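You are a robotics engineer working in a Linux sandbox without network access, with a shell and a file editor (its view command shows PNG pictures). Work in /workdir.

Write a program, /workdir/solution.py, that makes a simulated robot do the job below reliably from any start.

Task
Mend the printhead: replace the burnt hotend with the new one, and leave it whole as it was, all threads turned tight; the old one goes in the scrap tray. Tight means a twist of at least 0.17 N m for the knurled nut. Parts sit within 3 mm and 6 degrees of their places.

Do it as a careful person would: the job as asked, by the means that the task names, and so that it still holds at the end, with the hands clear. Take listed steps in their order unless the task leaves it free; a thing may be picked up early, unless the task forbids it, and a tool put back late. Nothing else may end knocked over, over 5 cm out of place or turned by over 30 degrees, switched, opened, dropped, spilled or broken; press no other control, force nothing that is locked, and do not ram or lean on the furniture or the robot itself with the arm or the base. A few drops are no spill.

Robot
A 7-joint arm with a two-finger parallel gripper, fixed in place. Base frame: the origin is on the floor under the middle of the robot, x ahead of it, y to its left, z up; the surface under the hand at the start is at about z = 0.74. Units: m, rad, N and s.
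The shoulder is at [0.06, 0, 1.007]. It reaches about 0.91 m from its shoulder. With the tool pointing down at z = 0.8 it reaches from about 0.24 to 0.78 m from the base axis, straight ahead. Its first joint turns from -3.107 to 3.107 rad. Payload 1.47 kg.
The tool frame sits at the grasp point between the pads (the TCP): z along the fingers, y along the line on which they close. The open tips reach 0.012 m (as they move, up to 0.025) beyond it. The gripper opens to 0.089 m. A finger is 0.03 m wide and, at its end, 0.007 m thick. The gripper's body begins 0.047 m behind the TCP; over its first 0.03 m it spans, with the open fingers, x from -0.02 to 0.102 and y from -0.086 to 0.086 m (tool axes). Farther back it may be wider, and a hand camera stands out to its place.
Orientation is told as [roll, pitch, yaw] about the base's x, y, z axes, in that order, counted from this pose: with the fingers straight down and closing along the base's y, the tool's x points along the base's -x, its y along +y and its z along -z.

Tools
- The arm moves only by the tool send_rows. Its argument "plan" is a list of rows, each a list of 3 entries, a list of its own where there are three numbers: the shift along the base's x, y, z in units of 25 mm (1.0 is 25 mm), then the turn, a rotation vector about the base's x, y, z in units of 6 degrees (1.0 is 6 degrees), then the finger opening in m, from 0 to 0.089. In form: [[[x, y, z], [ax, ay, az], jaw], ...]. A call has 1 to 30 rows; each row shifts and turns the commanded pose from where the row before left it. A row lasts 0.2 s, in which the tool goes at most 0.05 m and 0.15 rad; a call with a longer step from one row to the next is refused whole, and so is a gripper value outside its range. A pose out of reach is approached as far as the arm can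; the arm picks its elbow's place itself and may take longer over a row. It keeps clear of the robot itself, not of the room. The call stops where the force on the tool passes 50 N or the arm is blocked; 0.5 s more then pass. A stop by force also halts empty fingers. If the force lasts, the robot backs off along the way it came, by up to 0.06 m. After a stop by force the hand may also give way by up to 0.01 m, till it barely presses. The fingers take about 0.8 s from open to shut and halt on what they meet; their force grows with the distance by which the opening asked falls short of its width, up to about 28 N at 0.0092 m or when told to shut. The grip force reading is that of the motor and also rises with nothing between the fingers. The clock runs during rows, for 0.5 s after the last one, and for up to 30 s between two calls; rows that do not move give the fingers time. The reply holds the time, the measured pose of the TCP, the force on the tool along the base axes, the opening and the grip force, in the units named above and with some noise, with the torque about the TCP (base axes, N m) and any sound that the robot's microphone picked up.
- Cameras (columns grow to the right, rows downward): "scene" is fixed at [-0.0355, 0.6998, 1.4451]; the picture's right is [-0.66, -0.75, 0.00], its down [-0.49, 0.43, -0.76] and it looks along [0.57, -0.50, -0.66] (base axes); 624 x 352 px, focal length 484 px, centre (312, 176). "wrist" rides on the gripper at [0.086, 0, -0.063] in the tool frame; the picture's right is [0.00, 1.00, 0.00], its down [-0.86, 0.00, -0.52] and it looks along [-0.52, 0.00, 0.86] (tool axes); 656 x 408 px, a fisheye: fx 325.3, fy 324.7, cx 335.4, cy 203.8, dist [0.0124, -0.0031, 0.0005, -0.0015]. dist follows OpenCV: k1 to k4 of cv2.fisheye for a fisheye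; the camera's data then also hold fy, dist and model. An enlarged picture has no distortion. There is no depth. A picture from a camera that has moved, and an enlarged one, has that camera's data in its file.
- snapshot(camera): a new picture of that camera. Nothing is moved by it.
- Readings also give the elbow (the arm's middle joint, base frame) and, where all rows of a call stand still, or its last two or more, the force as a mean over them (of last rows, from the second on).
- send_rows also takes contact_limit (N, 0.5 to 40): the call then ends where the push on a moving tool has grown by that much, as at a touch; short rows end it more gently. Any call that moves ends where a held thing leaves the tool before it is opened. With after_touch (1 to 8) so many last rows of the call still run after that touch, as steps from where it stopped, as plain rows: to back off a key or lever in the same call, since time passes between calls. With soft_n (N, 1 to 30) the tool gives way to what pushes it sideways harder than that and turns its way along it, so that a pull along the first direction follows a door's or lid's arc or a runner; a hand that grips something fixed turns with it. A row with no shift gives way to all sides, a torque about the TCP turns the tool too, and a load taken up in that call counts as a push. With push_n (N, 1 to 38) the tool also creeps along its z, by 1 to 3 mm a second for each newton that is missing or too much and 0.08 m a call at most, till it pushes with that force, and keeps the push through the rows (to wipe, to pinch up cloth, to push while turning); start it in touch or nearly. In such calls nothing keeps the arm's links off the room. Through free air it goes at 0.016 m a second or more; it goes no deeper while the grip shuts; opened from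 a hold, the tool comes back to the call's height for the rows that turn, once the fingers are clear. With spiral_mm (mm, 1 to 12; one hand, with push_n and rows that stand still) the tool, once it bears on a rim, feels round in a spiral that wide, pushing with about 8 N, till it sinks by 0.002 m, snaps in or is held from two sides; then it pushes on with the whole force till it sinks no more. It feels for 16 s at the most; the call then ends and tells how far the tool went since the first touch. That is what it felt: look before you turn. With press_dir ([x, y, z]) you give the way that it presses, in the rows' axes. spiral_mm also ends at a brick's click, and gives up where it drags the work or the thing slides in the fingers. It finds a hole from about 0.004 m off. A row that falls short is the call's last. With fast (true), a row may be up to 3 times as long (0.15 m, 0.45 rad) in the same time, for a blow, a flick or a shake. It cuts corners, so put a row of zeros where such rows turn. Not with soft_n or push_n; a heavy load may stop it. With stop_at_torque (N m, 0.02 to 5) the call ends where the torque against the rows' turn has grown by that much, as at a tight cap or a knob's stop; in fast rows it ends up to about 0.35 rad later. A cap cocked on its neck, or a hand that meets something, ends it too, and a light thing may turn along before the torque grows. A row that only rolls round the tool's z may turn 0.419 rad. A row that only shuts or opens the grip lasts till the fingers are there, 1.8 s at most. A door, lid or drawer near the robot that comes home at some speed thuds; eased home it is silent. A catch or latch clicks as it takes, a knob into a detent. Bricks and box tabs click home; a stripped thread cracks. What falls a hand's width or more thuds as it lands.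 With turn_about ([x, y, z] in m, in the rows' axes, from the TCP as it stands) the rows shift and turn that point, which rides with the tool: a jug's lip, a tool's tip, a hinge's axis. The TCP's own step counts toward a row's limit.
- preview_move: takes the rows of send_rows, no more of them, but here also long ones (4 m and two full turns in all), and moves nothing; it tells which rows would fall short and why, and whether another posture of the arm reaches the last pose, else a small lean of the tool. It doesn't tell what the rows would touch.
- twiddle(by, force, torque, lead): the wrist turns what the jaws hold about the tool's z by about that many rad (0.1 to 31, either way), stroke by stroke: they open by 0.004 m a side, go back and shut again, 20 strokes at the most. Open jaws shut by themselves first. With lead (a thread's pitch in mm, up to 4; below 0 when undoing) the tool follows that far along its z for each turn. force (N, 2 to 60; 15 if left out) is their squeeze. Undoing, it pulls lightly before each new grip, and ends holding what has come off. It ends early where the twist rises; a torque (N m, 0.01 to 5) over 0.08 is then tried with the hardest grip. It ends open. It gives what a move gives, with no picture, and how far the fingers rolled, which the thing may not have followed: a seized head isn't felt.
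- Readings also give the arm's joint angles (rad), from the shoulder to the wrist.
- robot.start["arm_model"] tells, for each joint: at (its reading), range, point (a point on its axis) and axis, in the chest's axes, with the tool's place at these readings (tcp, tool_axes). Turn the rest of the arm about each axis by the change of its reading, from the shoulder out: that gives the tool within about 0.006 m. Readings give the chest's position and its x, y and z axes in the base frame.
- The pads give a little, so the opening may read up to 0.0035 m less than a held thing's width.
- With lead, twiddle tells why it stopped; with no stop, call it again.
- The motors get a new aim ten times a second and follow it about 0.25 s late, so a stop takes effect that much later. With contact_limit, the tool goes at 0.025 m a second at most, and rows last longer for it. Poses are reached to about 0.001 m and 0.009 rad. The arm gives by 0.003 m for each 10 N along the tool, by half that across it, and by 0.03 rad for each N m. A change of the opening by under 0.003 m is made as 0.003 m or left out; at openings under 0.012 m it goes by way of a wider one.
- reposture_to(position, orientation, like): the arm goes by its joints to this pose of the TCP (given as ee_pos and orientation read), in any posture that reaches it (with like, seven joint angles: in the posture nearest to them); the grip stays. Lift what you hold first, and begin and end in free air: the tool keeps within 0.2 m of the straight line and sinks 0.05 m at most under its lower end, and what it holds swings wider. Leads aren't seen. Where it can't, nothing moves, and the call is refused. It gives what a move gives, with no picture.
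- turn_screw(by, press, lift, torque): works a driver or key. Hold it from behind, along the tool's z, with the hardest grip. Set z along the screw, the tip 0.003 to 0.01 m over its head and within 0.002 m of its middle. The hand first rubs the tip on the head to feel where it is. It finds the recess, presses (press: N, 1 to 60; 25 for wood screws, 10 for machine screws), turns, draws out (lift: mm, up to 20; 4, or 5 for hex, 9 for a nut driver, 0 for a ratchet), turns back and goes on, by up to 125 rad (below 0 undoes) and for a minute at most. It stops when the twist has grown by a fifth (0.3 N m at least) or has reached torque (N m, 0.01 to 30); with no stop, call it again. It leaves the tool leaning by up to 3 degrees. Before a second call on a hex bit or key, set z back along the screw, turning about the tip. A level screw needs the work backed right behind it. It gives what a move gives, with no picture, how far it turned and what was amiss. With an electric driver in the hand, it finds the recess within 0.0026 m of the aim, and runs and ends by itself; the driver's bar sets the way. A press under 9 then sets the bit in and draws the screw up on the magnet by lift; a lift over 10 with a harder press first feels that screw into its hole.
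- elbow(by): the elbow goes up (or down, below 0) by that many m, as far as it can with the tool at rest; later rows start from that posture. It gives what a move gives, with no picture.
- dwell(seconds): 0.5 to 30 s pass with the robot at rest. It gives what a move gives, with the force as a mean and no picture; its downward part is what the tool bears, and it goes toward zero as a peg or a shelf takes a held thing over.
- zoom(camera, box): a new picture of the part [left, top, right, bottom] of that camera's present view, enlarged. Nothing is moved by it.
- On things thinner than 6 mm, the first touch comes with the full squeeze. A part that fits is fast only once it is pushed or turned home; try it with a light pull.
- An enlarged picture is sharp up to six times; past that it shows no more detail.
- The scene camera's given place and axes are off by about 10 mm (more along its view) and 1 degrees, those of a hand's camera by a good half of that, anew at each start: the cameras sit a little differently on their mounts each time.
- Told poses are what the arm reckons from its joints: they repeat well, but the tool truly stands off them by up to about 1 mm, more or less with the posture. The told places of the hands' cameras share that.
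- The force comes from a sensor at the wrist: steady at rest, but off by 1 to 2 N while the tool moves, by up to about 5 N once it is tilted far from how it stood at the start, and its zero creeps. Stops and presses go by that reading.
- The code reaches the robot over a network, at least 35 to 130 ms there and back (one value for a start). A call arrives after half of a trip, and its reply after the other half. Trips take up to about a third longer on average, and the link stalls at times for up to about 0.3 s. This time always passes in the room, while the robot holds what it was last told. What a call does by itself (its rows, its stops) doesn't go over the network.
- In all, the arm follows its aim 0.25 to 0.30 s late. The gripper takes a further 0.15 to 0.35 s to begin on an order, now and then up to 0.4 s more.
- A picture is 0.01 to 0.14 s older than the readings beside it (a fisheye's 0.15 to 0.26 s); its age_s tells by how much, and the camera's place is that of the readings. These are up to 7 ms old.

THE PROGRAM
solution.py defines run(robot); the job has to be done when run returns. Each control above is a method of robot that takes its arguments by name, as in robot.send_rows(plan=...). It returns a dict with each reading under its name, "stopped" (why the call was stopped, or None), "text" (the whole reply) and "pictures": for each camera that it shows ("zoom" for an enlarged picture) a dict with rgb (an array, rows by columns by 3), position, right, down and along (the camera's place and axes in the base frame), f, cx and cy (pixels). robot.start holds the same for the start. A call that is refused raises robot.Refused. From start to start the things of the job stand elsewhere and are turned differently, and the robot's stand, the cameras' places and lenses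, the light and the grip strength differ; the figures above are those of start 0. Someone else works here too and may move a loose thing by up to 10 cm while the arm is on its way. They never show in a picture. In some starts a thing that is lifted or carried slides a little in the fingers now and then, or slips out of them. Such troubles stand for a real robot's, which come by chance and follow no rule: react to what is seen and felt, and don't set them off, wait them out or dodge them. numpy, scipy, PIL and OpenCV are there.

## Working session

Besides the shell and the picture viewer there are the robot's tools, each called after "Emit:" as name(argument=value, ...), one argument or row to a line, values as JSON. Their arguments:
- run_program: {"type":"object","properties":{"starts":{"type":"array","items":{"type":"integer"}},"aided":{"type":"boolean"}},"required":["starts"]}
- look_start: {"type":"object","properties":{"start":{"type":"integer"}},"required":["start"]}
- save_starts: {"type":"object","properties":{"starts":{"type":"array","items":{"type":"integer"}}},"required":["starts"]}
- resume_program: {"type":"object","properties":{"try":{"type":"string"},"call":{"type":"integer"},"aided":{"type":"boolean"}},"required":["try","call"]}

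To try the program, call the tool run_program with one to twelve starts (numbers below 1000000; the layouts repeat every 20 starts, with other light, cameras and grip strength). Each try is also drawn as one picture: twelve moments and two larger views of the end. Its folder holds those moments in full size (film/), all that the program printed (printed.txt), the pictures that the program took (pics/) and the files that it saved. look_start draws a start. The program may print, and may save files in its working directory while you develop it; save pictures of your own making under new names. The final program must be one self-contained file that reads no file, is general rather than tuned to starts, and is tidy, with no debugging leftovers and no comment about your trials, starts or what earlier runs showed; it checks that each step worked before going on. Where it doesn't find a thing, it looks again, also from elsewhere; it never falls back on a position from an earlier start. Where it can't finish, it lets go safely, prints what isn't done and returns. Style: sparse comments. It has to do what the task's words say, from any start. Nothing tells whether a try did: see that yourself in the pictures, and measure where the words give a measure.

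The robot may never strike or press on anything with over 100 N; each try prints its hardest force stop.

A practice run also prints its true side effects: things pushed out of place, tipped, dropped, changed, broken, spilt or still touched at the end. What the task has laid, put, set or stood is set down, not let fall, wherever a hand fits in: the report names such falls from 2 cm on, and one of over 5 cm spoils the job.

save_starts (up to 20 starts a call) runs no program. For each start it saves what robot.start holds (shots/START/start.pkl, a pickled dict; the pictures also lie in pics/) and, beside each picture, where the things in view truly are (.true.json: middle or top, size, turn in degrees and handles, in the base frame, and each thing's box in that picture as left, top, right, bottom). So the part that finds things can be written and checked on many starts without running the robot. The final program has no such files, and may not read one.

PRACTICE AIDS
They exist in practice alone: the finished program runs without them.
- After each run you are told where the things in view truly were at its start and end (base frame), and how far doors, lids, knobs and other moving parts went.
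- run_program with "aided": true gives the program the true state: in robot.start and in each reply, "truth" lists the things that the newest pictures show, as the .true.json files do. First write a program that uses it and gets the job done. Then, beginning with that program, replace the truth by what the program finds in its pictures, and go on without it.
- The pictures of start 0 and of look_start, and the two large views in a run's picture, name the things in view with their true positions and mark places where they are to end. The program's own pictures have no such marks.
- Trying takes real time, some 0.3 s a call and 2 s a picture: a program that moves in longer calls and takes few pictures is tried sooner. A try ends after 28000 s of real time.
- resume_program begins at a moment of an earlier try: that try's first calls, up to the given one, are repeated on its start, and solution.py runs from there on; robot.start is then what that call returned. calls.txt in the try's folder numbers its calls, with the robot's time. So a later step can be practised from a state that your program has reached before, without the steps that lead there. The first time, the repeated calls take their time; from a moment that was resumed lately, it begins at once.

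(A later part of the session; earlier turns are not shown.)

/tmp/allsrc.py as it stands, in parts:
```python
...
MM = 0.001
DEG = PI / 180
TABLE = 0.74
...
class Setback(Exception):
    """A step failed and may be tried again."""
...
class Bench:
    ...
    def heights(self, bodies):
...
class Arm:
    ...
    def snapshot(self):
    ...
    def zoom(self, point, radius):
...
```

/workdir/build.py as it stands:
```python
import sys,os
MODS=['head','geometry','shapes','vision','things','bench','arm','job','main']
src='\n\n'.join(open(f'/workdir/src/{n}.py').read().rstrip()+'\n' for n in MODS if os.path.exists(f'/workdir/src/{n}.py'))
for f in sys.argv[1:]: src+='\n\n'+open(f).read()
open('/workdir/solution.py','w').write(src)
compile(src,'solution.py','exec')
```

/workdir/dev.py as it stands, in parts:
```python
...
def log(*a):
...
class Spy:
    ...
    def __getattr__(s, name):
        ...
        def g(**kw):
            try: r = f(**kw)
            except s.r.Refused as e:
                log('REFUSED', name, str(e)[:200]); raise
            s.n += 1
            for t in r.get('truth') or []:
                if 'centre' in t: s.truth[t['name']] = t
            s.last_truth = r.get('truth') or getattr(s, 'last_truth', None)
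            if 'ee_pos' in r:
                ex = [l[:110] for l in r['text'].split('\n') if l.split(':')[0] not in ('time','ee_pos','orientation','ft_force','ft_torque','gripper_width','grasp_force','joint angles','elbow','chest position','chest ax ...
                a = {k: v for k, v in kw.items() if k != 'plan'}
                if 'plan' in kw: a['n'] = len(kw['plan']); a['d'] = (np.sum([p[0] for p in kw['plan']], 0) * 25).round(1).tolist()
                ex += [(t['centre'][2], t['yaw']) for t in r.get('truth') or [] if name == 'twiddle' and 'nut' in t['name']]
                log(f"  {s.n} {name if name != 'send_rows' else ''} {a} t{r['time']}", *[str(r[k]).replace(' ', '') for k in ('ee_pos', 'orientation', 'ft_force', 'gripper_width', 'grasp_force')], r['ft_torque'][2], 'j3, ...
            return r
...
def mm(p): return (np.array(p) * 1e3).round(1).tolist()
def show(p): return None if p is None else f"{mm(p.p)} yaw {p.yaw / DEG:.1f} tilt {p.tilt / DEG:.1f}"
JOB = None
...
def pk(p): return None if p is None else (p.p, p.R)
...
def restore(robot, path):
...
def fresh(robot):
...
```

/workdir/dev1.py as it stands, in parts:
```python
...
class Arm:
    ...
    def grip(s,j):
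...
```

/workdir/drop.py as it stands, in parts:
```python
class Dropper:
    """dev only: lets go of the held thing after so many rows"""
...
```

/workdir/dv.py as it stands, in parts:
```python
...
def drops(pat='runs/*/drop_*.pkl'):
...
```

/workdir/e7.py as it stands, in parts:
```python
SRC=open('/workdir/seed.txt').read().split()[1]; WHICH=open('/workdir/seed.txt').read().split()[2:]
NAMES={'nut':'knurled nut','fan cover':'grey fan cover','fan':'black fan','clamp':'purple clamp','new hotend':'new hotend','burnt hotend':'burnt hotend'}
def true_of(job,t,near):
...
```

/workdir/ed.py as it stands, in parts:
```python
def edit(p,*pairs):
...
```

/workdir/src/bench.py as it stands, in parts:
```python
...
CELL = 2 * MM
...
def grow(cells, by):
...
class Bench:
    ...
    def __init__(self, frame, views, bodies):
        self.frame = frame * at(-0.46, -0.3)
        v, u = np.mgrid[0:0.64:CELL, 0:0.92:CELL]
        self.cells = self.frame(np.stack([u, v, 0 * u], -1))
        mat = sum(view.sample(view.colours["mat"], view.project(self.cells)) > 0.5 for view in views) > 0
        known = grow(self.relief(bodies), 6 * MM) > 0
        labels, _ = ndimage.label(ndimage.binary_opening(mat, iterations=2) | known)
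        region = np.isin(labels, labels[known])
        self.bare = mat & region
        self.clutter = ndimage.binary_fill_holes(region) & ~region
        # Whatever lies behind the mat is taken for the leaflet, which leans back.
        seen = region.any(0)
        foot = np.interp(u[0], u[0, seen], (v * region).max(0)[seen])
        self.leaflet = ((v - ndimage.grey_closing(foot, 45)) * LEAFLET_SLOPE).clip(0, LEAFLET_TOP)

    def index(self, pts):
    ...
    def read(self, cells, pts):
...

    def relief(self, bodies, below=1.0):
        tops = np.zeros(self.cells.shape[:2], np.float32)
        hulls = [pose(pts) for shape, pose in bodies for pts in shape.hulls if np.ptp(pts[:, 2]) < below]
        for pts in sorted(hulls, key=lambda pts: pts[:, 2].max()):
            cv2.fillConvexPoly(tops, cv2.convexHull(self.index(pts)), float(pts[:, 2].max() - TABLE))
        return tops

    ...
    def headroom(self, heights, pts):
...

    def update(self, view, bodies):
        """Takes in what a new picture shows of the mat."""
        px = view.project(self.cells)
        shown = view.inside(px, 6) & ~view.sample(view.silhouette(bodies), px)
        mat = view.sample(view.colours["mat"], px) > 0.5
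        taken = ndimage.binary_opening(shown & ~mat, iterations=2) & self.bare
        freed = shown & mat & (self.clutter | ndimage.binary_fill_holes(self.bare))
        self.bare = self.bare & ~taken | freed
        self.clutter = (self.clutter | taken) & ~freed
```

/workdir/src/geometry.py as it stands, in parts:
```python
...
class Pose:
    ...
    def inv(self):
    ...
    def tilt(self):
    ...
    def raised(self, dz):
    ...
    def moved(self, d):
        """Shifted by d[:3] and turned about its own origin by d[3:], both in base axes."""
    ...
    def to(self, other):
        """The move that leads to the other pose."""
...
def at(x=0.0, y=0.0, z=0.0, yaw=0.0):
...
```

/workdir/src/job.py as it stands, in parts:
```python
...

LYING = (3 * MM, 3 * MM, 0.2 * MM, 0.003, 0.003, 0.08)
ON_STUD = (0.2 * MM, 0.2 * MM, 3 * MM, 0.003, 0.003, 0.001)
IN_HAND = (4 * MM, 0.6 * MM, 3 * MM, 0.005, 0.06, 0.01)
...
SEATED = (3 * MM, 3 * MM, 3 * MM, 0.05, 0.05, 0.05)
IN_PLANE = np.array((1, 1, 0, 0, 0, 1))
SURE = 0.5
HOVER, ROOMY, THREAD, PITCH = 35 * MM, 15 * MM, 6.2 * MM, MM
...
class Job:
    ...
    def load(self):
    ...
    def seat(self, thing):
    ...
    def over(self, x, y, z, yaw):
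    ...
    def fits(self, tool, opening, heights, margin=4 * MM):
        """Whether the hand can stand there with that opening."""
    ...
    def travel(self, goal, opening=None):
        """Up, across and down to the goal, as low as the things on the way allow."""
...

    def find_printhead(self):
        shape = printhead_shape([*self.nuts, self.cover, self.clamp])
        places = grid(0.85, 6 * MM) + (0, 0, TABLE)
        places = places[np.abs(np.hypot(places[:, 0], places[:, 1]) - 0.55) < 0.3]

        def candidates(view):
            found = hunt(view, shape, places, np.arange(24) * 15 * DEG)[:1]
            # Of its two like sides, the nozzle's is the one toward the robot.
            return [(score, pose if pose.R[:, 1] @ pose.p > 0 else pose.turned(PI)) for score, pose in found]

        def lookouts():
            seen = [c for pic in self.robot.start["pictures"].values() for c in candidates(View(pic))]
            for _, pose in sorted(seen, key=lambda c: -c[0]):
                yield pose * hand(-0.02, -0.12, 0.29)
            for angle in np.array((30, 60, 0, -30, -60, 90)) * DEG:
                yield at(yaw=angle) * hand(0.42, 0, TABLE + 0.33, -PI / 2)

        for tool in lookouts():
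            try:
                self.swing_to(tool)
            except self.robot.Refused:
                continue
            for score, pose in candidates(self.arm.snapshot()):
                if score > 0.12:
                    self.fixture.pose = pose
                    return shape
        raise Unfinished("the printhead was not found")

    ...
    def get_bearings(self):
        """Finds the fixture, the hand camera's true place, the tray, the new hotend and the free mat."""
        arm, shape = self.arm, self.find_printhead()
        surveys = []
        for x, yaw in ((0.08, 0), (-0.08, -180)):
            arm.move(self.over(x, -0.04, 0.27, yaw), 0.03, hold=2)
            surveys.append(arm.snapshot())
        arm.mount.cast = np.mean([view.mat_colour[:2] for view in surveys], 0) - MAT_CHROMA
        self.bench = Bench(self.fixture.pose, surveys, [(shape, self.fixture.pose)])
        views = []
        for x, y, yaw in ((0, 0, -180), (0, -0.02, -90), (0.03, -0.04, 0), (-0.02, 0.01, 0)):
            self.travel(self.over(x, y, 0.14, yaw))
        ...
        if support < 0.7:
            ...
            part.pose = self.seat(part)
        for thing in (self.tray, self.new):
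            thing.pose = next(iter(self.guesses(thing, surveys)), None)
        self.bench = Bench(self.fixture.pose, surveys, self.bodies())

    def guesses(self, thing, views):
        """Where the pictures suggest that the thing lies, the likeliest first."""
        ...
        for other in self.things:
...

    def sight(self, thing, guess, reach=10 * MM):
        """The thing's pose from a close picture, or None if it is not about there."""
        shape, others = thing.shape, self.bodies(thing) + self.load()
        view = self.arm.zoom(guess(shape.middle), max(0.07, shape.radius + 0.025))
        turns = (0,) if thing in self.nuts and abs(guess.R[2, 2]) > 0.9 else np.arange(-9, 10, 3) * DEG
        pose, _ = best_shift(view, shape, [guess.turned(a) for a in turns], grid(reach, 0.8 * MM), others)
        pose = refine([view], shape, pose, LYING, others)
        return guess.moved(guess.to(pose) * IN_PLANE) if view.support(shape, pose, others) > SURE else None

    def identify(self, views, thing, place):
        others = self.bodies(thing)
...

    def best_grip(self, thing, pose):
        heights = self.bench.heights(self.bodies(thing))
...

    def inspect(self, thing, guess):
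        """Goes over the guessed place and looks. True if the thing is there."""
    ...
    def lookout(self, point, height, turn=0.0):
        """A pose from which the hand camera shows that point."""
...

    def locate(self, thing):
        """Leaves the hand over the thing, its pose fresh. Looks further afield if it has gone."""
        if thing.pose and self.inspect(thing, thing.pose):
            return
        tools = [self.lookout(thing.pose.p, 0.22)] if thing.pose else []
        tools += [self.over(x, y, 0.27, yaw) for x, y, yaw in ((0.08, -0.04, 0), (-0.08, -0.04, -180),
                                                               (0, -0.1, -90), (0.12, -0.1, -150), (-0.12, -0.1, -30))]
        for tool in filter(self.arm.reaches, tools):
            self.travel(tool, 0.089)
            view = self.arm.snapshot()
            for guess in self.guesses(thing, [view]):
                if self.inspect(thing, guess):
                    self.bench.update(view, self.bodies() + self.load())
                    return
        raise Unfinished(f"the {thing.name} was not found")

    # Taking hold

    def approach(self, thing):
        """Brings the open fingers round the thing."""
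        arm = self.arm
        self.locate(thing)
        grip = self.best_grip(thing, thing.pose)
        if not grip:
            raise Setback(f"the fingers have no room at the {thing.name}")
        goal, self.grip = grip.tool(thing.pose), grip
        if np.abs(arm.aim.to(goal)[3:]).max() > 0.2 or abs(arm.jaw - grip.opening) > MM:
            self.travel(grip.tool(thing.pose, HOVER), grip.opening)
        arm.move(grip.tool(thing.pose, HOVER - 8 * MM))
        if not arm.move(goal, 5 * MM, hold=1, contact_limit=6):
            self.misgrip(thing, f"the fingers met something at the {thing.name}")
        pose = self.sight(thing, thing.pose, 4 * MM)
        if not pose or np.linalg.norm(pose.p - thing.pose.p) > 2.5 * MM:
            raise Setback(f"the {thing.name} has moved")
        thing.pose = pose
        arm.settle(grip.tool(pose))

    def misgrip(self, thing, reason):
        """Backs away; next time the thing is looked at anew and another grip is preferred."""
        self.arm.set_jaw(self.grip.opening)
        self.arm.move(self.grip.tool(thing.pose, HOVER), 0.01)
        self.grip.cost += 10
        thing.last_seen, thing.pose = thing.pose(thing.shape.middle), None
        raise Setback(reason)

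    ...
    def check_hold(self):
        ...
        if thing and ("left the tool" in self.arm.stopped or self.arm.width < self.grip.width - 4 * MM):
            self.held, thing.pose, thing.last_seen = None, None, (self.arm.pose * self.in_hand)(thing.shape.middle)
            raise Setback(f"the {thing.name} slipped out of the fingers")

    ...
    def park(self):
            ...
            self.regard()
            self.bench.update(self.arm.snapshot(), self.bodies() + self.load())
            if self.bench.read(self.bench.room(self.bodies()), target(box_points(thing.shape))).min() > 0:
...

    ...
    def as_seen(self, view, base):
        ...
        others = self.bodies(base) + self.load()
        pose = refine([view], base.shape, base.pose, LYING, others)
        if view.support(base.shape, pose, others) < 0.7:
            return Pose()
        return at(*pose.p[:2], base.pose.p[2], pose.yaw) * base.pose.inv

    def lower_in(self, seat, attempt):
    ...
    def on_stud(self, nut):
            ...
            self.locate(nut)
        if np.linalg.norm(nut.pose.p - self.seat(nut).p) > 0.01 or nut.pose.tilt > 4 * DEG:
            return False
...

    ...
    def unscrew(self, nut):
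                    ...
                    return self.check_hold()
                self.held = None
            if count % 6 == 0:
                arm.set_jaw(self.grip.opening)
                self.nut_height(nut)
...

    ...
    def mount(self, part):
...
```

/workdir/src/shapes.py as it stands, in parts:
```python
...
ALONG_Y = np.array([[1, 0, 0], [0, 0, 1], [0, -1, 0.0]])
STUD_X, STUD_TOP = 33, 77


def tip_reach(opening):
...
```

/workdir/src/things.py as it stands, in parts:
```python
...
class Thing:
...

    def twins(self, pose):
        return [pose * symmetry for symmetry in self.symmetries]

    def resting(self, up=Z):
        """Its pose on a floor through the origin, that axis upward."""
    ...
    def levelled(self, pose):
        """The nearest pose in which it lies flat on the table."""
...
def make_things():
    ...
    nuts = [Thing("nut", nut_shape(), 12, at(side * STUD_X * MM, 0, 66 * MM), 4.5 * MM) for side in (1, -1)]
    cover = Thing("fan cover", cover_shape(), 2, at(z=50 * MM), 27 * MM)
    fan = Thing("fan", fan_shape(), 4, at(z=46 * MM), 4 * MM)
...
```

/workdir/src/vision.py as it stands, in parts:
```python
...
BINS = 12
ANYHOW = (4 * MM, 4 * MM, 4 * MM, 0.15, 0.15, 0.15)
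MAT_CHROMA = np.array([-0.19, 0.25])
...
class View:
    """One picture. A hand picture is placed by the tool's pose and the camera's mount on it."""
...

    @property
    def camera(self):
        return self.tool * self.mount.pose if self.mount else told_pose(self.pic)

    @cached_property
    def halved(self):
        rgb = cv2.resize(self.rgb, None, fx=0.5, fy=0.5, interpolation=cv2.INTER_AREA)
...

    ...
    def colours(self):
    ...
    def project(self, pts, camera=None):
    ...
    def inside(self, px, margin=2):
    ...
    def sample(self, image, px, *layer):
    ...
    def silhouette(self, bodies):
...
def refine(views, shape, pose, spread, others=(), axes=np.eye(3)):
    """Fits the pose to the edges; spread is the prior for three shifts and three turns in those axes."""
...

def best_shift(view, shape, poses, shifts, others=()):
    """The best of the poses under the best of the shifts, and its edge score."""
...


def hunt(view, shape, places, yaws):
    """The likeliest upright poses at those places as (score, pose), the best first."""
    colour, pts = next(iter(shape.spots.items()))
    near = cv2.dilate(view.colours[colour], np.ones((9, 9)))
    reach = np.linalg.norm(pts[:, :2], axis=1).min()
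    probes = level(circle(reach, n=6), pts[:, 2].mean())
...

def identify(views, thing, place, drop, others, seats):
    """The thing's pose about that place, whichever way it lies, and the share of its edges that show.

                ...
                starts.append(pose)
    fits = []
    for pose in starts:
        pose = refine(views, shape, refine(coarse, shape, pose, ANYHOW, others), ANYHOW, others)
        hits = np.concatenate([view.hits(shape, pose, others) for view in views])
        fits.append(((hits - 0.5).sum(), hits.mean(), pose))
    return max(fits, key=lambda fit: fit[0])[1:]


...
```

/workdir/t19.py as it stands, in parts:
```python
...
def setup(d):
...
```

View /tmp/m2.png

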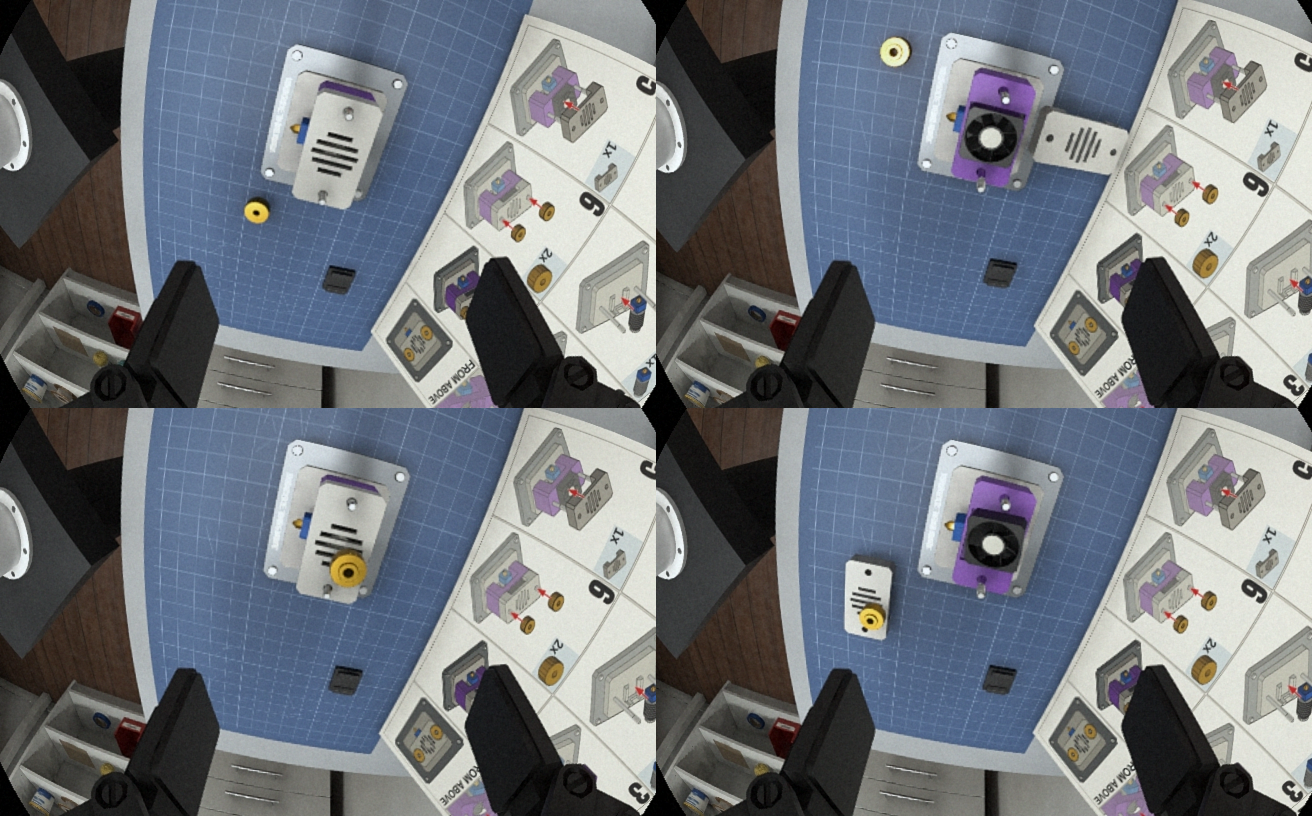

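```bash
cd /workdir && python3 - <<'E'
from ed import edit
s=open('src/job.py').read()
a=s.index("    def guesses(self"); b=s.index("    def sight(")
s=s[:a]+s[b:]
a=s.index("    def identify(self"); b=s.index("    def best_grip(")
s=s[:a]+s[b:]
a=s.index("    def locate(self"); b=s.index("    # Taking hold")
s=s[:a]+'''    def locate(self, thing):
        """Leaves the hand over the thing, its pose fresh. Looks further afield if it has gone."""
        if thing.pose and self.inspect(thing, thing.pose):
            return
        thing.lose(thing.pose)
        tools = [self.lookout(thing.last_seen, 0.22)]
        tools += [self.over(x, y, 0.27, yaw) for x, y, yaw in ((0.08, -0.04, 0), (-0.08, -0.04, -180),
                                                               (0, -0.1, -90), (0.12, -0.1, -150), (-0.12, -0.1, -30))]
        tried = []
        for tool in filter(self.arm.reaches, tools):
            self.travel(tool, 0.089)
            for place in self.leads(thing, self.look(), tried):
                pose = self.recognise(thing, place)
                if pose and self.inspect(thing, pose):
                    return
        raise Setback(f"the {thing.name} was not found")

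    def leads(self, thing, view, tried):
        """Places not yet tried that show the thing's colour or something new on the mat, the likeliest first."""
        bench, bodies = self.bench, self.bodies()
        tops = bench.cells + (bench.relief(bodies, STUD_LENGTH) + 8 * MM)[..., None] * Z
        alike = view.silhouette([(t.shape, t.pose) for t in self.things if t.pose and t.name == thing.name])
        own = view.sample(view.colours[thing.shape.colour] * ~alike, view.project(tops))
        strange = bench.seen(view, bodies)[1] & (bench.bare | bench.clutter)
        clues = ndimage.gaussian_filter((own + strange) * (bench.leaflet == 0), thing.shape.radius / 2.5 / CELL)

        def distance(place):
            return np.linalg.norm((tops - place)[..., :2], axis=2)

        scores = (clues + 0.15) * np.exp(-distance(thing.last_seen) / 0.15)
        for _ in range(2):
            for place in tried:
                scores[distance(place) < 0.035] = 0
            tried.append(tops.reshape(-1, 3)[scores.argmax()])
            yield tried[-1]

    def recognise(self, thing, place):
        """The thing's pose, however it lies, from two pictures of that place; None if it is not there."""
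        bench, others, views = self.bench, self.bodies(), []
        for turn in (-0.7, 0.7):
            self.travel(self.lookout(place, max(0.14, place[2] - TABLE + 0.11), turn))
            views.append(self.look(place, max(0.08, thing.shape.radius + 0.035)))
        floor = bench.relief(others, STUD_LENGTH) + TABLE
        seats = [self.seat(thing).raised(THREAD * (thing in self.nuts))] if thing.seat else []
        support, pose = identify(views, thing, place, lambda pts: bench.headroom(floor, pts), others, seats)
        if support < SURE + 0.1:
            return None
        for view in views:
            bench.update(view, others + [(thing.shape, pose)])
        return pose

'''+s[b:]
open('src/job.py','w').write(s)
edit('src/job.py',('''        for thing in (self.tray, self.new):
            thing.pose = next(iter(self.guesses(thing, surveys)), None)
''','''        places = self.bench.cells[::2, ::2][self.bench.relief(self.bodies())[::2, ::2] == 0]
        for thing in (self.tray, self.new):
            found = [f for view in surveys for f in hunt(view, thing.shape, places + thing.resting().p, thing.yaws)]
            thing.pose = max([(0.05, None), *found], key=lambda f: f[0])[1]
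            thing.last_seen = self.fixture.pose.p
'''),
('''        shape, others = thing.shape, self.bodies(thing) + self.load()
        view = self.arm.zoom(guess(shape.middle), max(0.07, shape.radius + 0.025))
''','''        shape, others = thing.shape, self.bodies(thing)
        view = self.look(guess(shape.middle), max(0.07, shape.radius + 0.025))
'''),
('''    def find_printhead(self):''','''    def look(self, point=None, radius=None):
        """A hand picture, enlarged about the point if one is given."""
        view = self.arm.snapshot() if point is None else self.arm.zoom(point, radius)
        view.blind += self.load()
        return view

    def find_printhead(self):'''),
("self.bench.update(self.arm.snapshot(), self.bodies() + self.load())","self.bench.update(self.look(), self.bodies())"),
("        thing.last_seen, thing.pose = thing.pose(thing.shape.middle), None\n","        thing.lose(thing.pose)\n"),
("            self.held, thing.pose, thing.last_seen = None, None, (self.arm.pose * self.in_hand)(thing.shape.middle)\n","            self.held = None\n            thing.lose(self.arm.pose * self.in_hand)\n"),
(" > 0.01 or nut.pose.tilt > 4 * DEG:"," > 0.01:"),
("LYING = (3 * MM, 3 * MM, 0.2 * MM, 0.003, 0.003, 0.08)\n",""),("IN_PLANE = np.array((1, 1, 0, 0, 0, 1))\n",""),
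('''        pose = refine([view], shape, pose, LYING, others)
        return guess.moved(guess.to(pose) * IN_PLANE) if view''','''        pose = slide([view], shape, pose, others)
        return pose if view'''),
('''        pose = refine([view], base.shape, base.pose, LYING, others)
        if view.support(base.shape, pose, others) < 0.7:
            return Pose()
        return at(*pose.p[:2], base.pose.p[2], pose.yaw) * base.pose.inv
''','''        pose = slide([view], base.shape, base.pose, others)
        return pose * base.pose.inv if view.support(base.shape, pose, others) > 0.7 else Pose()
'''),
)
edit('src/things.py',('''    def twins(self, pose):''','''    def lose(self, pose):
        """Its pose is no longer known; that one, if any, was the last."""
        self.pose, self.last_seen = None, pose(self.shape.middle) if pose else self.last_seen

    def twins(self, pose):'''))
edit('src/shapes.py',("STUD_X, STUD_TOP = 33, 77\n","STUD_X, STUD_TOP = 33, 77\nSTUD_LENGTH = 60 * MM\n"))
edit('src/geometry.py',('''    @cached_property
    def outside(self):''','''    @property
    def colour(self):
        return next(iter(self.spots))

    @cached_property
    def outside(self):'''))
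edit('src/bench.py',('''    def update(self, view, bodies):
        """Takes in what a new picture shows of the mat."""
        px = view.project(self.cells)
        shown = view.inside(px, 6) & ~view.sample(view.silhouette(bodies), px)
        mat = view.sample(view.colours["mat"], px) > 0.5
        taken = ndimage.binary_opening(shown & ~mat, iterations=2) & self.bare
        freed = shown & mat & (self.clutter | ndimage.binary_fill_holes(self.bare))
        self.bare = self.bare & ~taken | freed
        self.clutter = (self.clutter | taken) & ~freed
''','''    def seen(self, view, bodies):
        """The cells on which the picture shows mat, and those on which it shows neither mat nor a known body."""
        px = view.project(self.cells)
        shown = view.inside(px, 6) & ~view.sample(view.silhouette(bodies), px)
        mat = view.sample(view.colours["mat"], px) > 0.5
        return shown & mat, ndimage.binary_opening(shown & ~mat, iterations=2)

    def update(self, view, bodies):
        mat, other = self.seen(view, bodies)
        taken, freed = other & self.bare, mat & (self.clutter | ndimage.binary_fill_holes(self.bare))
        self.bare = self.bare & ~taken | freed
        self.clutter = (self.clutter | taken) & ~freed & (grow(self.relief(bodies), 4 * MM) == 0)
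'''),('''    def relief(self, bodies, below=1.0):
''','''    def relief(self, bodies, shorter=1.0):
        """The heights of the bodies' solids, or of those that are shorter than that."""
'''),("np.ptp(pts[:, 2]) < below]","np.ptp(pts[:, 2]) < shorter]"),
("        seen = region.any(0)\n","        seen = ndimage.binary_erosion(region.any(0), iterations=20)\n"))
edit('src/vision.py',("ANYHOW = (","LYING = (3 * MM, 3 * MM, 0.2 * MM, 0.003, 0.003, 0.08)\nANYHOW = ("),
('''def best_shift(''','''def slide(views, shape, pose, others):
    """Fits the pose without changing its height or tilt."""
    return pose.moved(pose.to(refine(views, shape, pose, LYING, others)) * (1, 1, 0, 0, 0, 1))


def best_shift('''),
('''    colour, pts = next(iter(shape.spots.items()))
    near = cv2.dilate(view.colours[colour], np.ones((9, 9)))
''','''    pts, near = shape.spots[shape.colour], cv2.dilate(view.colours[shape.colour], np.ones((9, 9)))
'''),
('''    fits = []
    for pose in starts:
        pose = refine(views, shape, refine(coarse, shape, pose, ANYHOW, others), ANYHOW, others)
        hits = np.concatenate([view.hits(shape, pose, others) for view in views])
        fits.append(((hits - 0.5).sum(), hits.mean(), pose))
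''','''    fits = []
    for pose in starts:
        pose = refine(views, shape, refine(coarse, shape, pose, ANYHOW, others), ANYHOW, others)
        for pose, bonus in ((pose, 0), (slide(views, shape, thing.levelled(pose), others), 0.07)):
            hits = np.concatenate([view.hits(shape, pose, others) for view in views])
            fits.append(((hits + bonus - 0.5).sum(), hits.mean(), pose))
'''),
('''"""The thing's pose about that place, whichever way it lies, and the share of its edges that show.''','''"""The support and the pose of the thing about that place, whichever way it lies.'''))
E
cat > e8.py <<'E'
# forced drops during the real steps
ARGS=open('/workdir/seed.txt').read().split(); SEED,SRC=int(ARGS[0]),ARGS[1]
def run(robot):
    D=Dropper(robot); job=restore(D,f'/workdir/runs/{SRC}/state_{ARGS[2]}.pkl'); rng=np.random.default_rng(SEED)
    T=dict(nut=job.nuts[0],nut1=job.nuts[1],cover=job.cover,fan=job.fan,clamp=job.clamp,new=job.new,burnt=job.burnt)
    for item in ARGS[3:]:
        step,name,count=item.split(':'); t=T[name]; EVENTS.clear(); left=[int(count)]
        def arm_drop():
            if left[0]>0 and job.grip.use=='seat': left[0]-=1; D.rows=int(rng.integers(3,26))
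        D.on_pick=arm_drop
        try:
            log('=====',item)
            for k in range(20):
                try: getattr(job,step)(t); break
                except Setback as e:
                    if 'slipped' not in str(e): EVENTS.append(str(e))
            D.rows=None
        except Exception as e:
            log(traceback.format_exc()); print(item,*EVENTS,repr(e)); return
        print(item,*EVENTS)
_pick=_Job.pick
def pick(job,thing):
    _pick(job,thing); EVENTS.append(job.grip.use[0]) if job.grip.use!='seat' else None; job.robot.r.on_pick()
_Job.pick=pick
E
cat >> dev.py <<'E'
EVENTS = []; NREC = [0]
NAMES = {'nut': 'knurled nut', 'fan cover': 'grey fan cover', 'fan': 'black fan', 'clamp': 'purple clamp'}
_identify = identify
def identify(views, thing, place, drop, others, seats):
    global support
    View.support = _support; t0 = time.time()
    s, pose = _identify(views, thing, place, drop, others, seats)
    View.support = support
    job = JOB; m = pose(thing.shape.middle)
    c = [x for x in getattr(job.robot, 'last_truth', None) or [] if x['name'] == NAMES.get(thing.name, thing.name) and 'centre' in x]
    c = min(c, key=lambda x: np.linalg.norm(np.array(x['centre']) - m)) if c else None
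    err = np.abs(m - c['centre']).max() * 1e3 if c else -1
    log('IDENTIFY', thing.name, f'{s:.2f}', 'fx', show(job.fixture.pose.inv * pose), 'truth', c and (mm(job.fixture.pose.inv(c['centre'])), c['tilt']), f'err {err:.1f} {time.time() - t0:.0f}s')
    EVENTS.append(f"[{s:.2f} e{err:.0f} t{pose.tilt / DEG:.0f}/{c and c['tilt']}]")
    a = job.arm
    pickle.dump(dict(name=thing.name, last=place, truth=c, views=[(x.pic, x.tool.p, a.width) for x in views[:1] + views], mount=(pk(a.mount.told), pk(a.mount.pose), a.mount.cast), poses=[pk(x.pose) for x in job.things], idx=job.things.index(thing), frame=pk(job.bench.frame)), open(f'drop_{NREC[0]:02d}.pkl', 'wb')); NREC[0] += 1
    return s, pose
E
grep "saved" runs/020_start17/log.txt | tr '\n' ' '; echo "1 020_start17 11 take_off:nut:0 screw_on:nut:0" > /dev/null; grep -c . runs/020_start17/calls.txt
```

```text
== saved 1 call 16 == saved 2 call 131 == saved 3 call 243 == saved 4 call 262 == saved 5 call 281 == saved 6 call 301 == saved 7 call 327 == saved 8 call 352 == saved 9 call 376 == saved 10 call 427 == saved 11 call 449 == saved 12 call 597 == saved 13 call 730 == saved 14 call 732 732
```

```bash
cd /workdir
echo "1 020_start17 3 take_off:cover:2 take_off:fan:2 take_off:clamp:2 discard:burnt:2 mount:new:3 mount:clamp:2 mount:fan:2 mount:cover:2 screw_on:nut:3" > seed.txt; python3 build.py dev.py drop.py e8.py
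```

```text
(no output)
```

Emit:
resume_program(
  try="020_start17",
  call=243,
  aided=true,
)

```text
start 17: the program crashed; ended at 346 s after 0 calls; force stops 0; side effects: none; picture: runs/027_start17/film.png
truly, at the start (base frame, m): new hotend middle [0.397, 0.086, 0.751], turned -123.0 degrees; purple clamp middle [0.515, 0.12, 0.774], turned -90.0 degrees; black fan middle [0.515, 0.12, 0.793], turned -90.0 degrees; grey fan cover middle [0.515, 0.12, 0.798], turned -90.0 degrees; knurled nut middle [0.515, 0.153, 0.813], turned -90.0 degrees; knurled nut middle [0.515, 0.087, 0.813], turned -90.0 degrees; burnt hotend middle [0.508, 0.12, 0.769], turned -90.0 degrees; scrap tray top [0.582, 0.378, 0.744], turned -103.0 degrees; scrap tray middle [0.582, 0.378, 0.753], turned -103.0 degrees
truly, at the end (base frame, m): new hotend middle [0.397, 0.086, 0.751], turned -123.0 degrees; purple clamp middle [0.515, 0.12, 0.774], turned -90.0 degrees; black fan middle [0.515, 0.12, 0.793], turned -90.0 degrees; grey fan cover middle [0.515, 0.12, 0.798], turned -90.0 degrees; knurled nut middle [0.463, 0.02, 0.747], turned -110.0 degrees; burnt hotend middle [0.508, 0.12, 0.769], turned -90.0 degrees; scrap tray top [0.582, 0.378, 0.744], turned -103.0 degrees; leaflet middle [0.701, 0.0, 0.873], turned -78.0 degrees; scrap tray middle [0.582, 0.378, 0.753], turned -103.0 degrees
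Traceback (most recent call last):
  File "solution.py", line 1737, in <module>
    _pick=_Job.pick
          ^^^^
NameError: name '_Job' is not defined. Did you mean: 'Job'?
```

```bash
cd /workdir && sed -i 's/_Job\./Job./' e8.py && python3 build.py dev.py drop.py e8.py && python3 -c "import runpy; runpy.run_path('solution.py')"
```

```text
(no output)
```

Emit:
resume_program(
  try="020_start17",
  call=243,
  aided=true,
)

```text
start 17: the program ran to its end; ended at 1235 s after 338 calls; force stops 0; side effects: ph fan is still touched; picture: runs/028_start17/film.png
truly, at the start (base frame, m): new hotend middle [0.397, 0.086, 0.751], turned -123.0 degrees; purple clamp middle [0.515, 0.12, 0.774], turned -90.0 degrees; black fan middle [0.515, 0.12, 0.793], turned -90.0 degrees; grey fan cover middle [0.515, 0.12, 0.798], turned -90.0 degrees; knurled nut middle [0.515, 0.153, 0.813], turned -90.0 degrees; knurled nut middle [0.515, 0.087, 0.813], turned -90.0 degrees; burnt hotend middle [0.508, 0.12, 0.769], turned -90.0 degrees; scrap tray top [0.582, 0.378, 0.744], turned -103.0 degrees; scrap tray middle [0.582, 0.378, 0.753], turned -103.0 degrees
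truly, at the end (base frame, m): new hotend middle [0.397, 0.086, 0.751], turned -123.0 degrees; purple clamp middle [0.515, 0.12, 0.774], turned -90.0 degrees; black fan middle [0.585, 0.372, 0.84], turned 33.0 degrees; grey fan cover middle [0.425, 0.277, 0.748], turned -90.0 degrees; knurled nut middle [0.463, 0.02, 0.747], turned -110.0 degrees; knurled nut middle [0.511, 0.221, 0.747], turned -112.0 degrees; burnt hotend middle [0.508, 0.12, 0.769], turned -90.0 degrees; scrap tray top [0.582, 0.378, 0.744], turned -103.0 degrees; scrap tray middle [0.582, 0.378, 0.753], turned -103.0 degrees; orange filament spool middle [0.445, 0.65, 0.816], turned -85.0 degrees; leaflet middle [0.701, 0.0, 0.873], turned -78.0 degrees; blue rail middle [0.375, 0.742, 0.758], turned -92.0 degrees
asured one [0.83 e0 t0/0] the arm was stopped on its way: stopped in row 25: the held thing left the tool; the commanded pose is now the measured one [0.88 e1 t1/0] the arm was stopped on its way: stopped in row 25: the held thing left the tool; the commanded pose is now the measured one [0.87 e0 t1/0] the arm was stopped on its way: stopped in row 27: the held thing left the tool; the commanded pose is now the measured one [0.90 e1 t0/0] [0.48 e109 t180/0] [0.95 e0 t0/0] the arm was stopped on its way: stopped in row 22: the held thing left the tool; the commanded pose is now the measured one [0.87 e0 t0/0] [0.59 e114 t164/0] [0.93 e1 t180/180] the arm was stopped on its way: stopped in row 18: the held thing left the tool; the commanded pose is now the measured one [0.96 e1 t180/180] [0.00 e212 t0/180] [0.92 e1 t180/180] [0.44 e106 t180/164] [0.47 e198 t90/180] the arm was stopped on its way: out of reach [0.59 e126 t170/180] [0.94 e1 t180/180] [0.89 e1 t180/180] t the arm was stopped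 on its way: out of reach the arm was stopped on its way: out of reach the arm was stopped on its way: out of reach the arm was stopped on its way: out of reach the arm was stopped on its way: out of reach the arm was stopped on its way: out of reach the arm was stopped on its way: out of reach the arm was stopped on its way: out of reach the arm was stopped on its way: out of reach the arm was stopped on its way: out of reach the arm was stopped on its way: out of reach the arm was stopped on its way: out of reach
take_off:clamp:2 the arm was stopped on its way: out of reach the arm was stopped on its way: out of reach the arm was stopped on its way: out of reach the arm was stopped on its way: out of reach the arm was stopped on its way: out of reach the arm was stopped on its way: out of reach the arm was stopped on its way: out of reach the arm was stopped on its way: out of reach the arm was stopped on its way: out of reach the arm was stopped on its way: out of reach the arm was stopped on its way: out of reach the arm was stopped on its way: out of reach the arm was stopped on its way: out of reach the arm was stopped on its way: out of reach the arm was stopped on its way: out of reach the arm was stopped on its way: out of reach the arm was stopped on its way: out of reach the arm was stopped on its way: out of reach the arm was stopped on its way: out of reach the arm was stopped on its way: out of reach
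discard:burnt:2 Unfinished('the scrap tray is out of reach')
```

```bash
cd /workdir && grep -v "^  [0-9]" runs/028_start17/log.txt | grep -v "fit#" | cut -c1-170 | uniq -c | head -60
```

```text
      1 ===== take_off:cover:2
      1 DROP fan cover row 8 [-0.1, 0.2, 85.2]
      1 !! Setback the fan cover slipped out of the fingers
      1 IDENTIFY fan cover 0.96 fx [-107.8, -74.5, -1.0] yaw 179.0 tilt 0.1 truth ([-108.0, -74.7, 8.0], 0) err 1.0 12s
      1 IDENTIFY fan cover 0.99 fx [-108.8, -90.3, 0.0] yaw 97.2 tilt 0.0 truth ([-108.9, -90.7, 8.0], 0) err 0.4 13s
      1 IDENTIFY fan cover 0.63 fx [-21.5, -36.6, 34.7] yaw 0.1 tilt 72.2 truth ([-116.9, -84.7, 8.0], 0) err 95.7 14s
      1 IDENTIFY fan cover 0.56 fx [-53.4, -164.7, 44.5] yaw 86.1 tilt 84.7 truth ([-116.9, -84.7, 8.0], 0) err 88.3 13s
      1 IDENTIFY fan cover 0.93 fx [-117.0, -84.8, 0.0] yaw -130.5 tilt 0.0 truth ([-116.9, -84.7, 8.0], 0) err 0.1 13s
      1 !! Setback the arm was stopped on its way: stopped in row 17: the held thing left the tool; the commanded pose is now the measured one
      1 IDENTIFY fan cover 0.99 fx [-108.2, -93.8, 0.0] yaw 174.4 tilt 0.0 truth ([-107.9, -93.7, 8.0], 0) err 0.3 13s
      1 IDENTIFY fan cover 0.99 fx [-105.6, -125.2, 0.0] yaw -98.3 tilt 0.0 truth ([-105.7, -125.7, 8.0], 0) err 0.4 13s
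      1 IDENTIFY fan cover 0.64 fx [-21.3, -36.5, 34.9] yaw -0.3 tilt 72.0 truth ([-117.8, -119.7, 8.0], 0) err 96.9 14s
      1 IDENTIFY fan cover 0.55 fx [-52.8, -165.3, 45.6] yaw 86.6 tilt 85.2 truth ([-117.8, -119.7, 8.0], 0) err 64.7 15s
      1 IDENTIFY fan cover 0.95 fx [-117.3, -119.2, -0.7] yaw -160.8 tilt 0.1 truth ([-117.8, -119.7, 8.0], 0) err 0.7 14s
      1 !! Setback the arm was stopped on its way: stopped in row 23: the held thing left the tool; the commanded pose is now the measured one
      1 IDENTIFY fan cover 0.96 fx [-137.4, -129.6, 0.0] yaw 98.8 tilt 0.0 truth ([-136.7, -129.8, 8.0], 0) err 0.6 14s
      1 DROP fan cover row 11 [-136.6, -129.3, 7.8]
      1 !! Setback the fan cover slipped out of the fingers
      1 IDENTIFY fan cover 0.71 fx [-155.8, -74.8, -2.0] yaw -174.8 tilt 0.8 truth ([-157.0, -76.0, 8.0], 0) err 2.0 13s
      1 IDENTIFY fan cover 0.96 fx [-139.0, -83.6, 0.0] yaw 91.3 tilt 0.0 truth ([-139.0, -83.9, 8.0], 0) err 0.3 13s
      1 ===== take_off:fan:2
      1 DROP fan row 0 [156.3, -38.0, 29.8]
      1 !! Setback the fan slipped out of the fingers
      1 IDENTIFY fan 0.91 fx [153.3, -35.5, 0.0] yaw 179.1 tilt 0.0 truth ([152.8, -35.3, 7.0], 0) err 0.5 6s
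      1 !! Setback the arm was stopped on its way: stopped in row 26: the held thing left the tool; the commanded pose is now the measured one
      1 IDENTIFY fan 0.83 fx [168.9, -31.0, 0.0] yaw 98.4 tilt 0.0 truth ([168.8, -31.2, 7.0], 0) err 0.5 6s
      1 !! Setback the arm was stopped on its way: stopped in row 25: the held thing left the tool; the commanded pose is now the measured one
      1 IDENTIFY fan 0.88 fx [168.7, -36.0, -0.8] yaw 92.3 tilt 0.8 truth ([167.8, -36.2, 7.0], 0) err 0.9 6s
      1 !! Setback the arm was stopped on its way: stopped in row 25: the held thing left the tool; the commanded pose is now the measured one
      1 IDENTIFY fan 0.87 fx [166.3, -44.4, -0.9] yaw 174.4 tilt 0.5 truth ([165.8, -44.2, 7.0], 0) err 0.4 6s
      1 !! Setback the arm was stopped on its way: stopped in row 27: the held thing left the tool; the commanded pose is now the measured one
      1 IDENTIFY fan 0.90 fx [165.8, -45.3, -1.0] yaw 151.5 tilt 0.3 truth ([164.8, -45.2, 7.0], 0) err 1.0 6s
      1 IDENTIFY fan 0.48 fx [176.6, 53.6, 15.0] yaw 86.6 tilt 180.0 truth ([175.3, 55.9, 117.0], 0) err 109.5 6s
      1 IDENTIFY fan 0.95 fx [147.7, 1.2, 0.0] yaw 90.9 tilt 0.0 truth ([147.6, 0.7, 7.0], 0) err 0.5 6s
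      1 !! Setback the arm was stopped on its way: stopped in row 22: the held thing left the tool; the commanded pose is now the measured one
      1 IDENTIFY fan 0.87 fx [154.6, 2.9, 0.0] yaw 103.6 tilt 0.0 truth ([154.6, 2.7, 7.0], 0) err 0.5 6s
      1 IDENTIFY fan 0.59 fx [174.7, 54.2, 10.3] yaw -39.2 tilt 163.9 truth ([173.3, 53.9, 117.0], 0) err 113.9 6s
      1 IDENTIFY fan 0.93 fx [148.0, -83.4, 15.0] yaw 100.6 tilt 180.0 truth ([148.0, -83.3, 7.0], 180) err 0.5 6s
      1 !! Setback the arm was stopped on its way: stopped in row 18: the held thing left the tool; the commanded pose is now the measured one
      1 IDENTIFY fan 0.96 fx [156.4, -77.5, 15.0] yaw 180.0 tilt 180.0 truth ([155.0, -77.3, 8.0], 180) err 1.4 6s
      1 IDENTIFY fan 0.00 fx [0.0, 0.0, 0.0] yaw 0.0 tilt 0.0 truth ([212.0, -72.9, 7.0], 180) err 211.6 6s
      1 IDENTIFY fan 0.92 fx [211.7, -72.9, 15.0] yaw 97.1 tilt 180.0 truth ([212.0, -72.9, 7.0], 180) err 0.5 6s
      1 IDENTIFY fan 0.44 fx [219.9, -84.7, 15.0] yaw 90.1 tilt 180.0 truth ([234.1, -83.8, 114.0], 164) err 106.5 6s
      1 IDENTIFY fan 0.47 fx [36.2, -264.5, 19.9] yaw 40.8 tilt 90.0 truth ([214.0, -70.9, 7.0], 180) err 197.5 6s
      1 !! Setback the arm was stopped on its way: out of reach
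      1 IDENTIFY fan 0.59 fx [176.0, 53.9, 10.8] yaw 8.1 tilt 170.1 truth ([214.0, -70.9, 7.0], 180) err 126.0 6s
      1 IDENTIFY fan 0.94 fx [213.6, -71.3, 15.0] yaw 128.7 tilt 180.0 truth ([214.0, -70.9, 7.0], 180) err 0.5 6s
      1 IDENTIFY fan 0.89 fx [257.4, -69.6, 15.0] yaw -90.0 tilt 180.0 truth ([257.0, -69.7, 7.0], 180) err 0.5 6s
     12 !! Setback the arm was stopped on its way: out of reach
      1 ===== take_off:clamp:2
     20 !! Setback the arm was stopped on its way: out of reach
      1 ===== discard:burnt:2
      1 !! Unfinished the scrap tray is out of reach
      1 Traceback (most recent call last):
      1   File "solution.py", line 1730, in run
      1     try: getattr(job,step)(t); break
      1          ~~~~~~~~~~~~~~~~~^^^
      1   File "solution.py", line 1550, in discard
      1     self.scrap()
      1     ~~~~~~~~~~^^
```

```bash
cd /workdir && awk '/IDENTIFY/{n++} n>=1 && n<3' runs/028_start17/log.txt | cut -c1-230 | head -34
```

```text
IDENTIFY fan cover 0.96 fx [-107.8, -74.5, -1.0] yaw 179.0 tilt 0.1 truth ([-108.0, -74.7, 8.0], 0) err 1.0 12s
  263  {'n': 30, 'd': [1.3, -13.2, -90.0]} t392.5 [0.4395,0.23,0.7901] [0.004,-0.004,1.813] [0.4,-0.2,-0.3] 0.0563 0.0 0.0 j3,7 -0.101 1.836 
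  264  {'n': 3, 'd': [0.1, -0.9, 12.0]} t393.7 [0.4401,0.229,0.8019] [0.005,0.002,1.548] [0.3,-0.1,-0.4] 0.0563 0.1 0.0 j3,7 -0.136 2.1 
    fit#265 fan cover support 0.29 colour 0.33 [444.7, 222.0, 739.0] yaw 85.3 tilt 0.1 fx [-102.1, -71.0, -1.0] yaw 175.6 tilt 0.1
  266  {'n': 22, 'd': [1.5, -23.0, 78.1]} t399.1 [0.4421,0.2056,0.8802] [0.0,0.0,-1.84] [0.4,-0.3,-0.3] 0.0563 0.1 0.0 j3,7 0.176 -0.808 
  268  {'n': 12, 'd': [0.0, 0.0, 0.0]} t402.2 [0.4419,0.2059,0.8799] [0.0,0.0,-0.44] [0.6,-0.4,-0.3] 0.0563 0.0 0.0 j3,7 0.216 -2.208 
IDENTIFY fan cover 0.99 fx [-108.8, -90.3, 0.0] yaw 97.2 tilt 0.0 truth ([-108.9, -90.7, 8.0], 0) err 0.4 13s
  270  {'n': 20, 'd': [-16.2, 22.9, -77.0]} t420.4 [0.4248,0.2285,0.8033] [0.0,0.002,-3.028] [0.5,-0.4,-0.2] 0.0571 0.0 0.0 j3,7 0.0 0.449 
    fit#271 fan cover support 0.25 colour 0.32 [417.2, 219.2, 740.0] yaw 15.9 tilt 0.0 fx [-99.1, -98.4, 0.0] yaw 106.2 tilt 0.0
  272  {'n': 6, 'd': [0.0, 0.0, 51.0]} t422.6 [0.4247,0.2285,0.854] [0.0,0.003,-3.027] [0.5,-0.6,-0.1] 0.0571 0.0 0.0 j3,7 0.003 0.447 
  273  {'n': 15, 'd': [49.3, -189.1, 156.0]} t426.2 [0.4741,0.0396,1.01] [-0.002,0.007,-1.578] [0.7,-0.2,-0.3] 0.0888 0.2 0.0 j3,7 -0.311 -1.417 
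  275  {'n': 8, 'd': [0.5, 90.0, -72.0]} t428.6 [0.4751,0.1303,0.9381] [-0.005,0.0,-2.007] [0.5,-0.5,-0.2] 0.0888 0.1 0.0 j3,7 -0.169 -0.822 
  276  {'contact_limit': 8, 'n': 7, 'd': [0.0, 0.0, -58.0]} t431.7 [0.475,0.1302,0.88] [-0.005,0.0,-2.007] [0.7,-0.5,-0.5] 0.0888 0.2 0.0 j3,7 -0.168 -0.836 
  278  {'n': 12, 'd': [0.0, 0.0, 0.0]} t434.8 [0.475,0.1299,0.8796] [0.002,0.0,-0.609] [0.6,-0.5,-0.2] 0.0888 0.1 -0.01 j3,7 -0.112 -2.232 
```

```bash
cd /workdir && awk '/IDENTIFY fan 0.89/{n++} n>=1' runs/028_start17/log.txt | cut -c1-330 | sed -n 9,16p; python3 - <<'E'
from t19 import *
d=next(drops('runs/028*/drop_00.pkl')); d['src']='020_start17'; job,t=setup(d)
b=job.bench; h=b.heights(job.bodies())-TABLE
im=np.dstack([b.bare*160,(h*3000).clip(0,255),b.clutter*255]).astype(np.uint8)
r=np.hypot(b.cells[...,0],b.cells[...,1]); im[(np.abs((r*1000+50)%100-50)<1)]=(255,255,255)
cv2.imwrite('/tmp/m.png',cv2.resize(im[::-1],None,fx=1.6,fy=1.6))
E
```

```text
  543  {'n': 1, 'd': [0.0, 0.0, 0.0]} t1188.4 [0.4445,-0.12,0.7707] [0.002,-0.525,-1.618] [1.0,-0.2,0.4] 0.04 28.2 -0.09 j3,7 -1.604 -0.588 
  544  {'n': 4, 'd': [0.0, 0.0, 6.0]} t1189.8 [0.4447,-0.1203,0.7758] [0.0,-0.525,-1.618] [0.9,-0.1,-0.1] 0.04 27.9 -0.09 j3,7 -1.59 -0.593 
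  545  {'n': 1, 'd': [0.0, 0.0, 3.4]} t1190.7 [0.445,-0.1203,0.7797] [0.002,-0.525,-1.618] [1.2,-0.4,-0.2] 0.04 28.3 -0.11 j3,7 -1.58 -0.595 
  546  {'n': 30, 'd': [-44.5, 315.8, 17.5]} t1197.3 [0.4007,0.194,0.7977] [0.0,0.522,1.565] [0.8,-0.4,-0.2] 0.04 28.4 -0.07 j3,7 -1.792 3.058 
  547  {'n': 5, 'd': [0.0, 0.0, 11.2]} t1198.6 [0.4016,0.1938,0.8027] [-0.002,0.843,1.562] [1.4,0.0,-0.2] 0.04 28.3 -0.18 j3,7 -2.054 3.063 ['out of reach, approached as far as the arm can: row 3 (row 3: joint 1, 7 at its end (1 is at the shoulder); sh']
!! Setback the arm was stopped on its way: out of reach
  548  {'n': 3, 'd': [-2.1, 2.2, 5.5]} t1199.5 [0.4016,0.1929,0.8041] [0.0,0.859,1.567] [1.7,0.2,-0.4] 0.04 27.8 -0.2 j3,7 -2.059 3.06 ['out of reach, approached as far as the arm can: row 1 (row 1: joint 1, 7 at its end (1 is at the shoulder); sh']
!! Setback the arm was stopped on its way: out of reach
```

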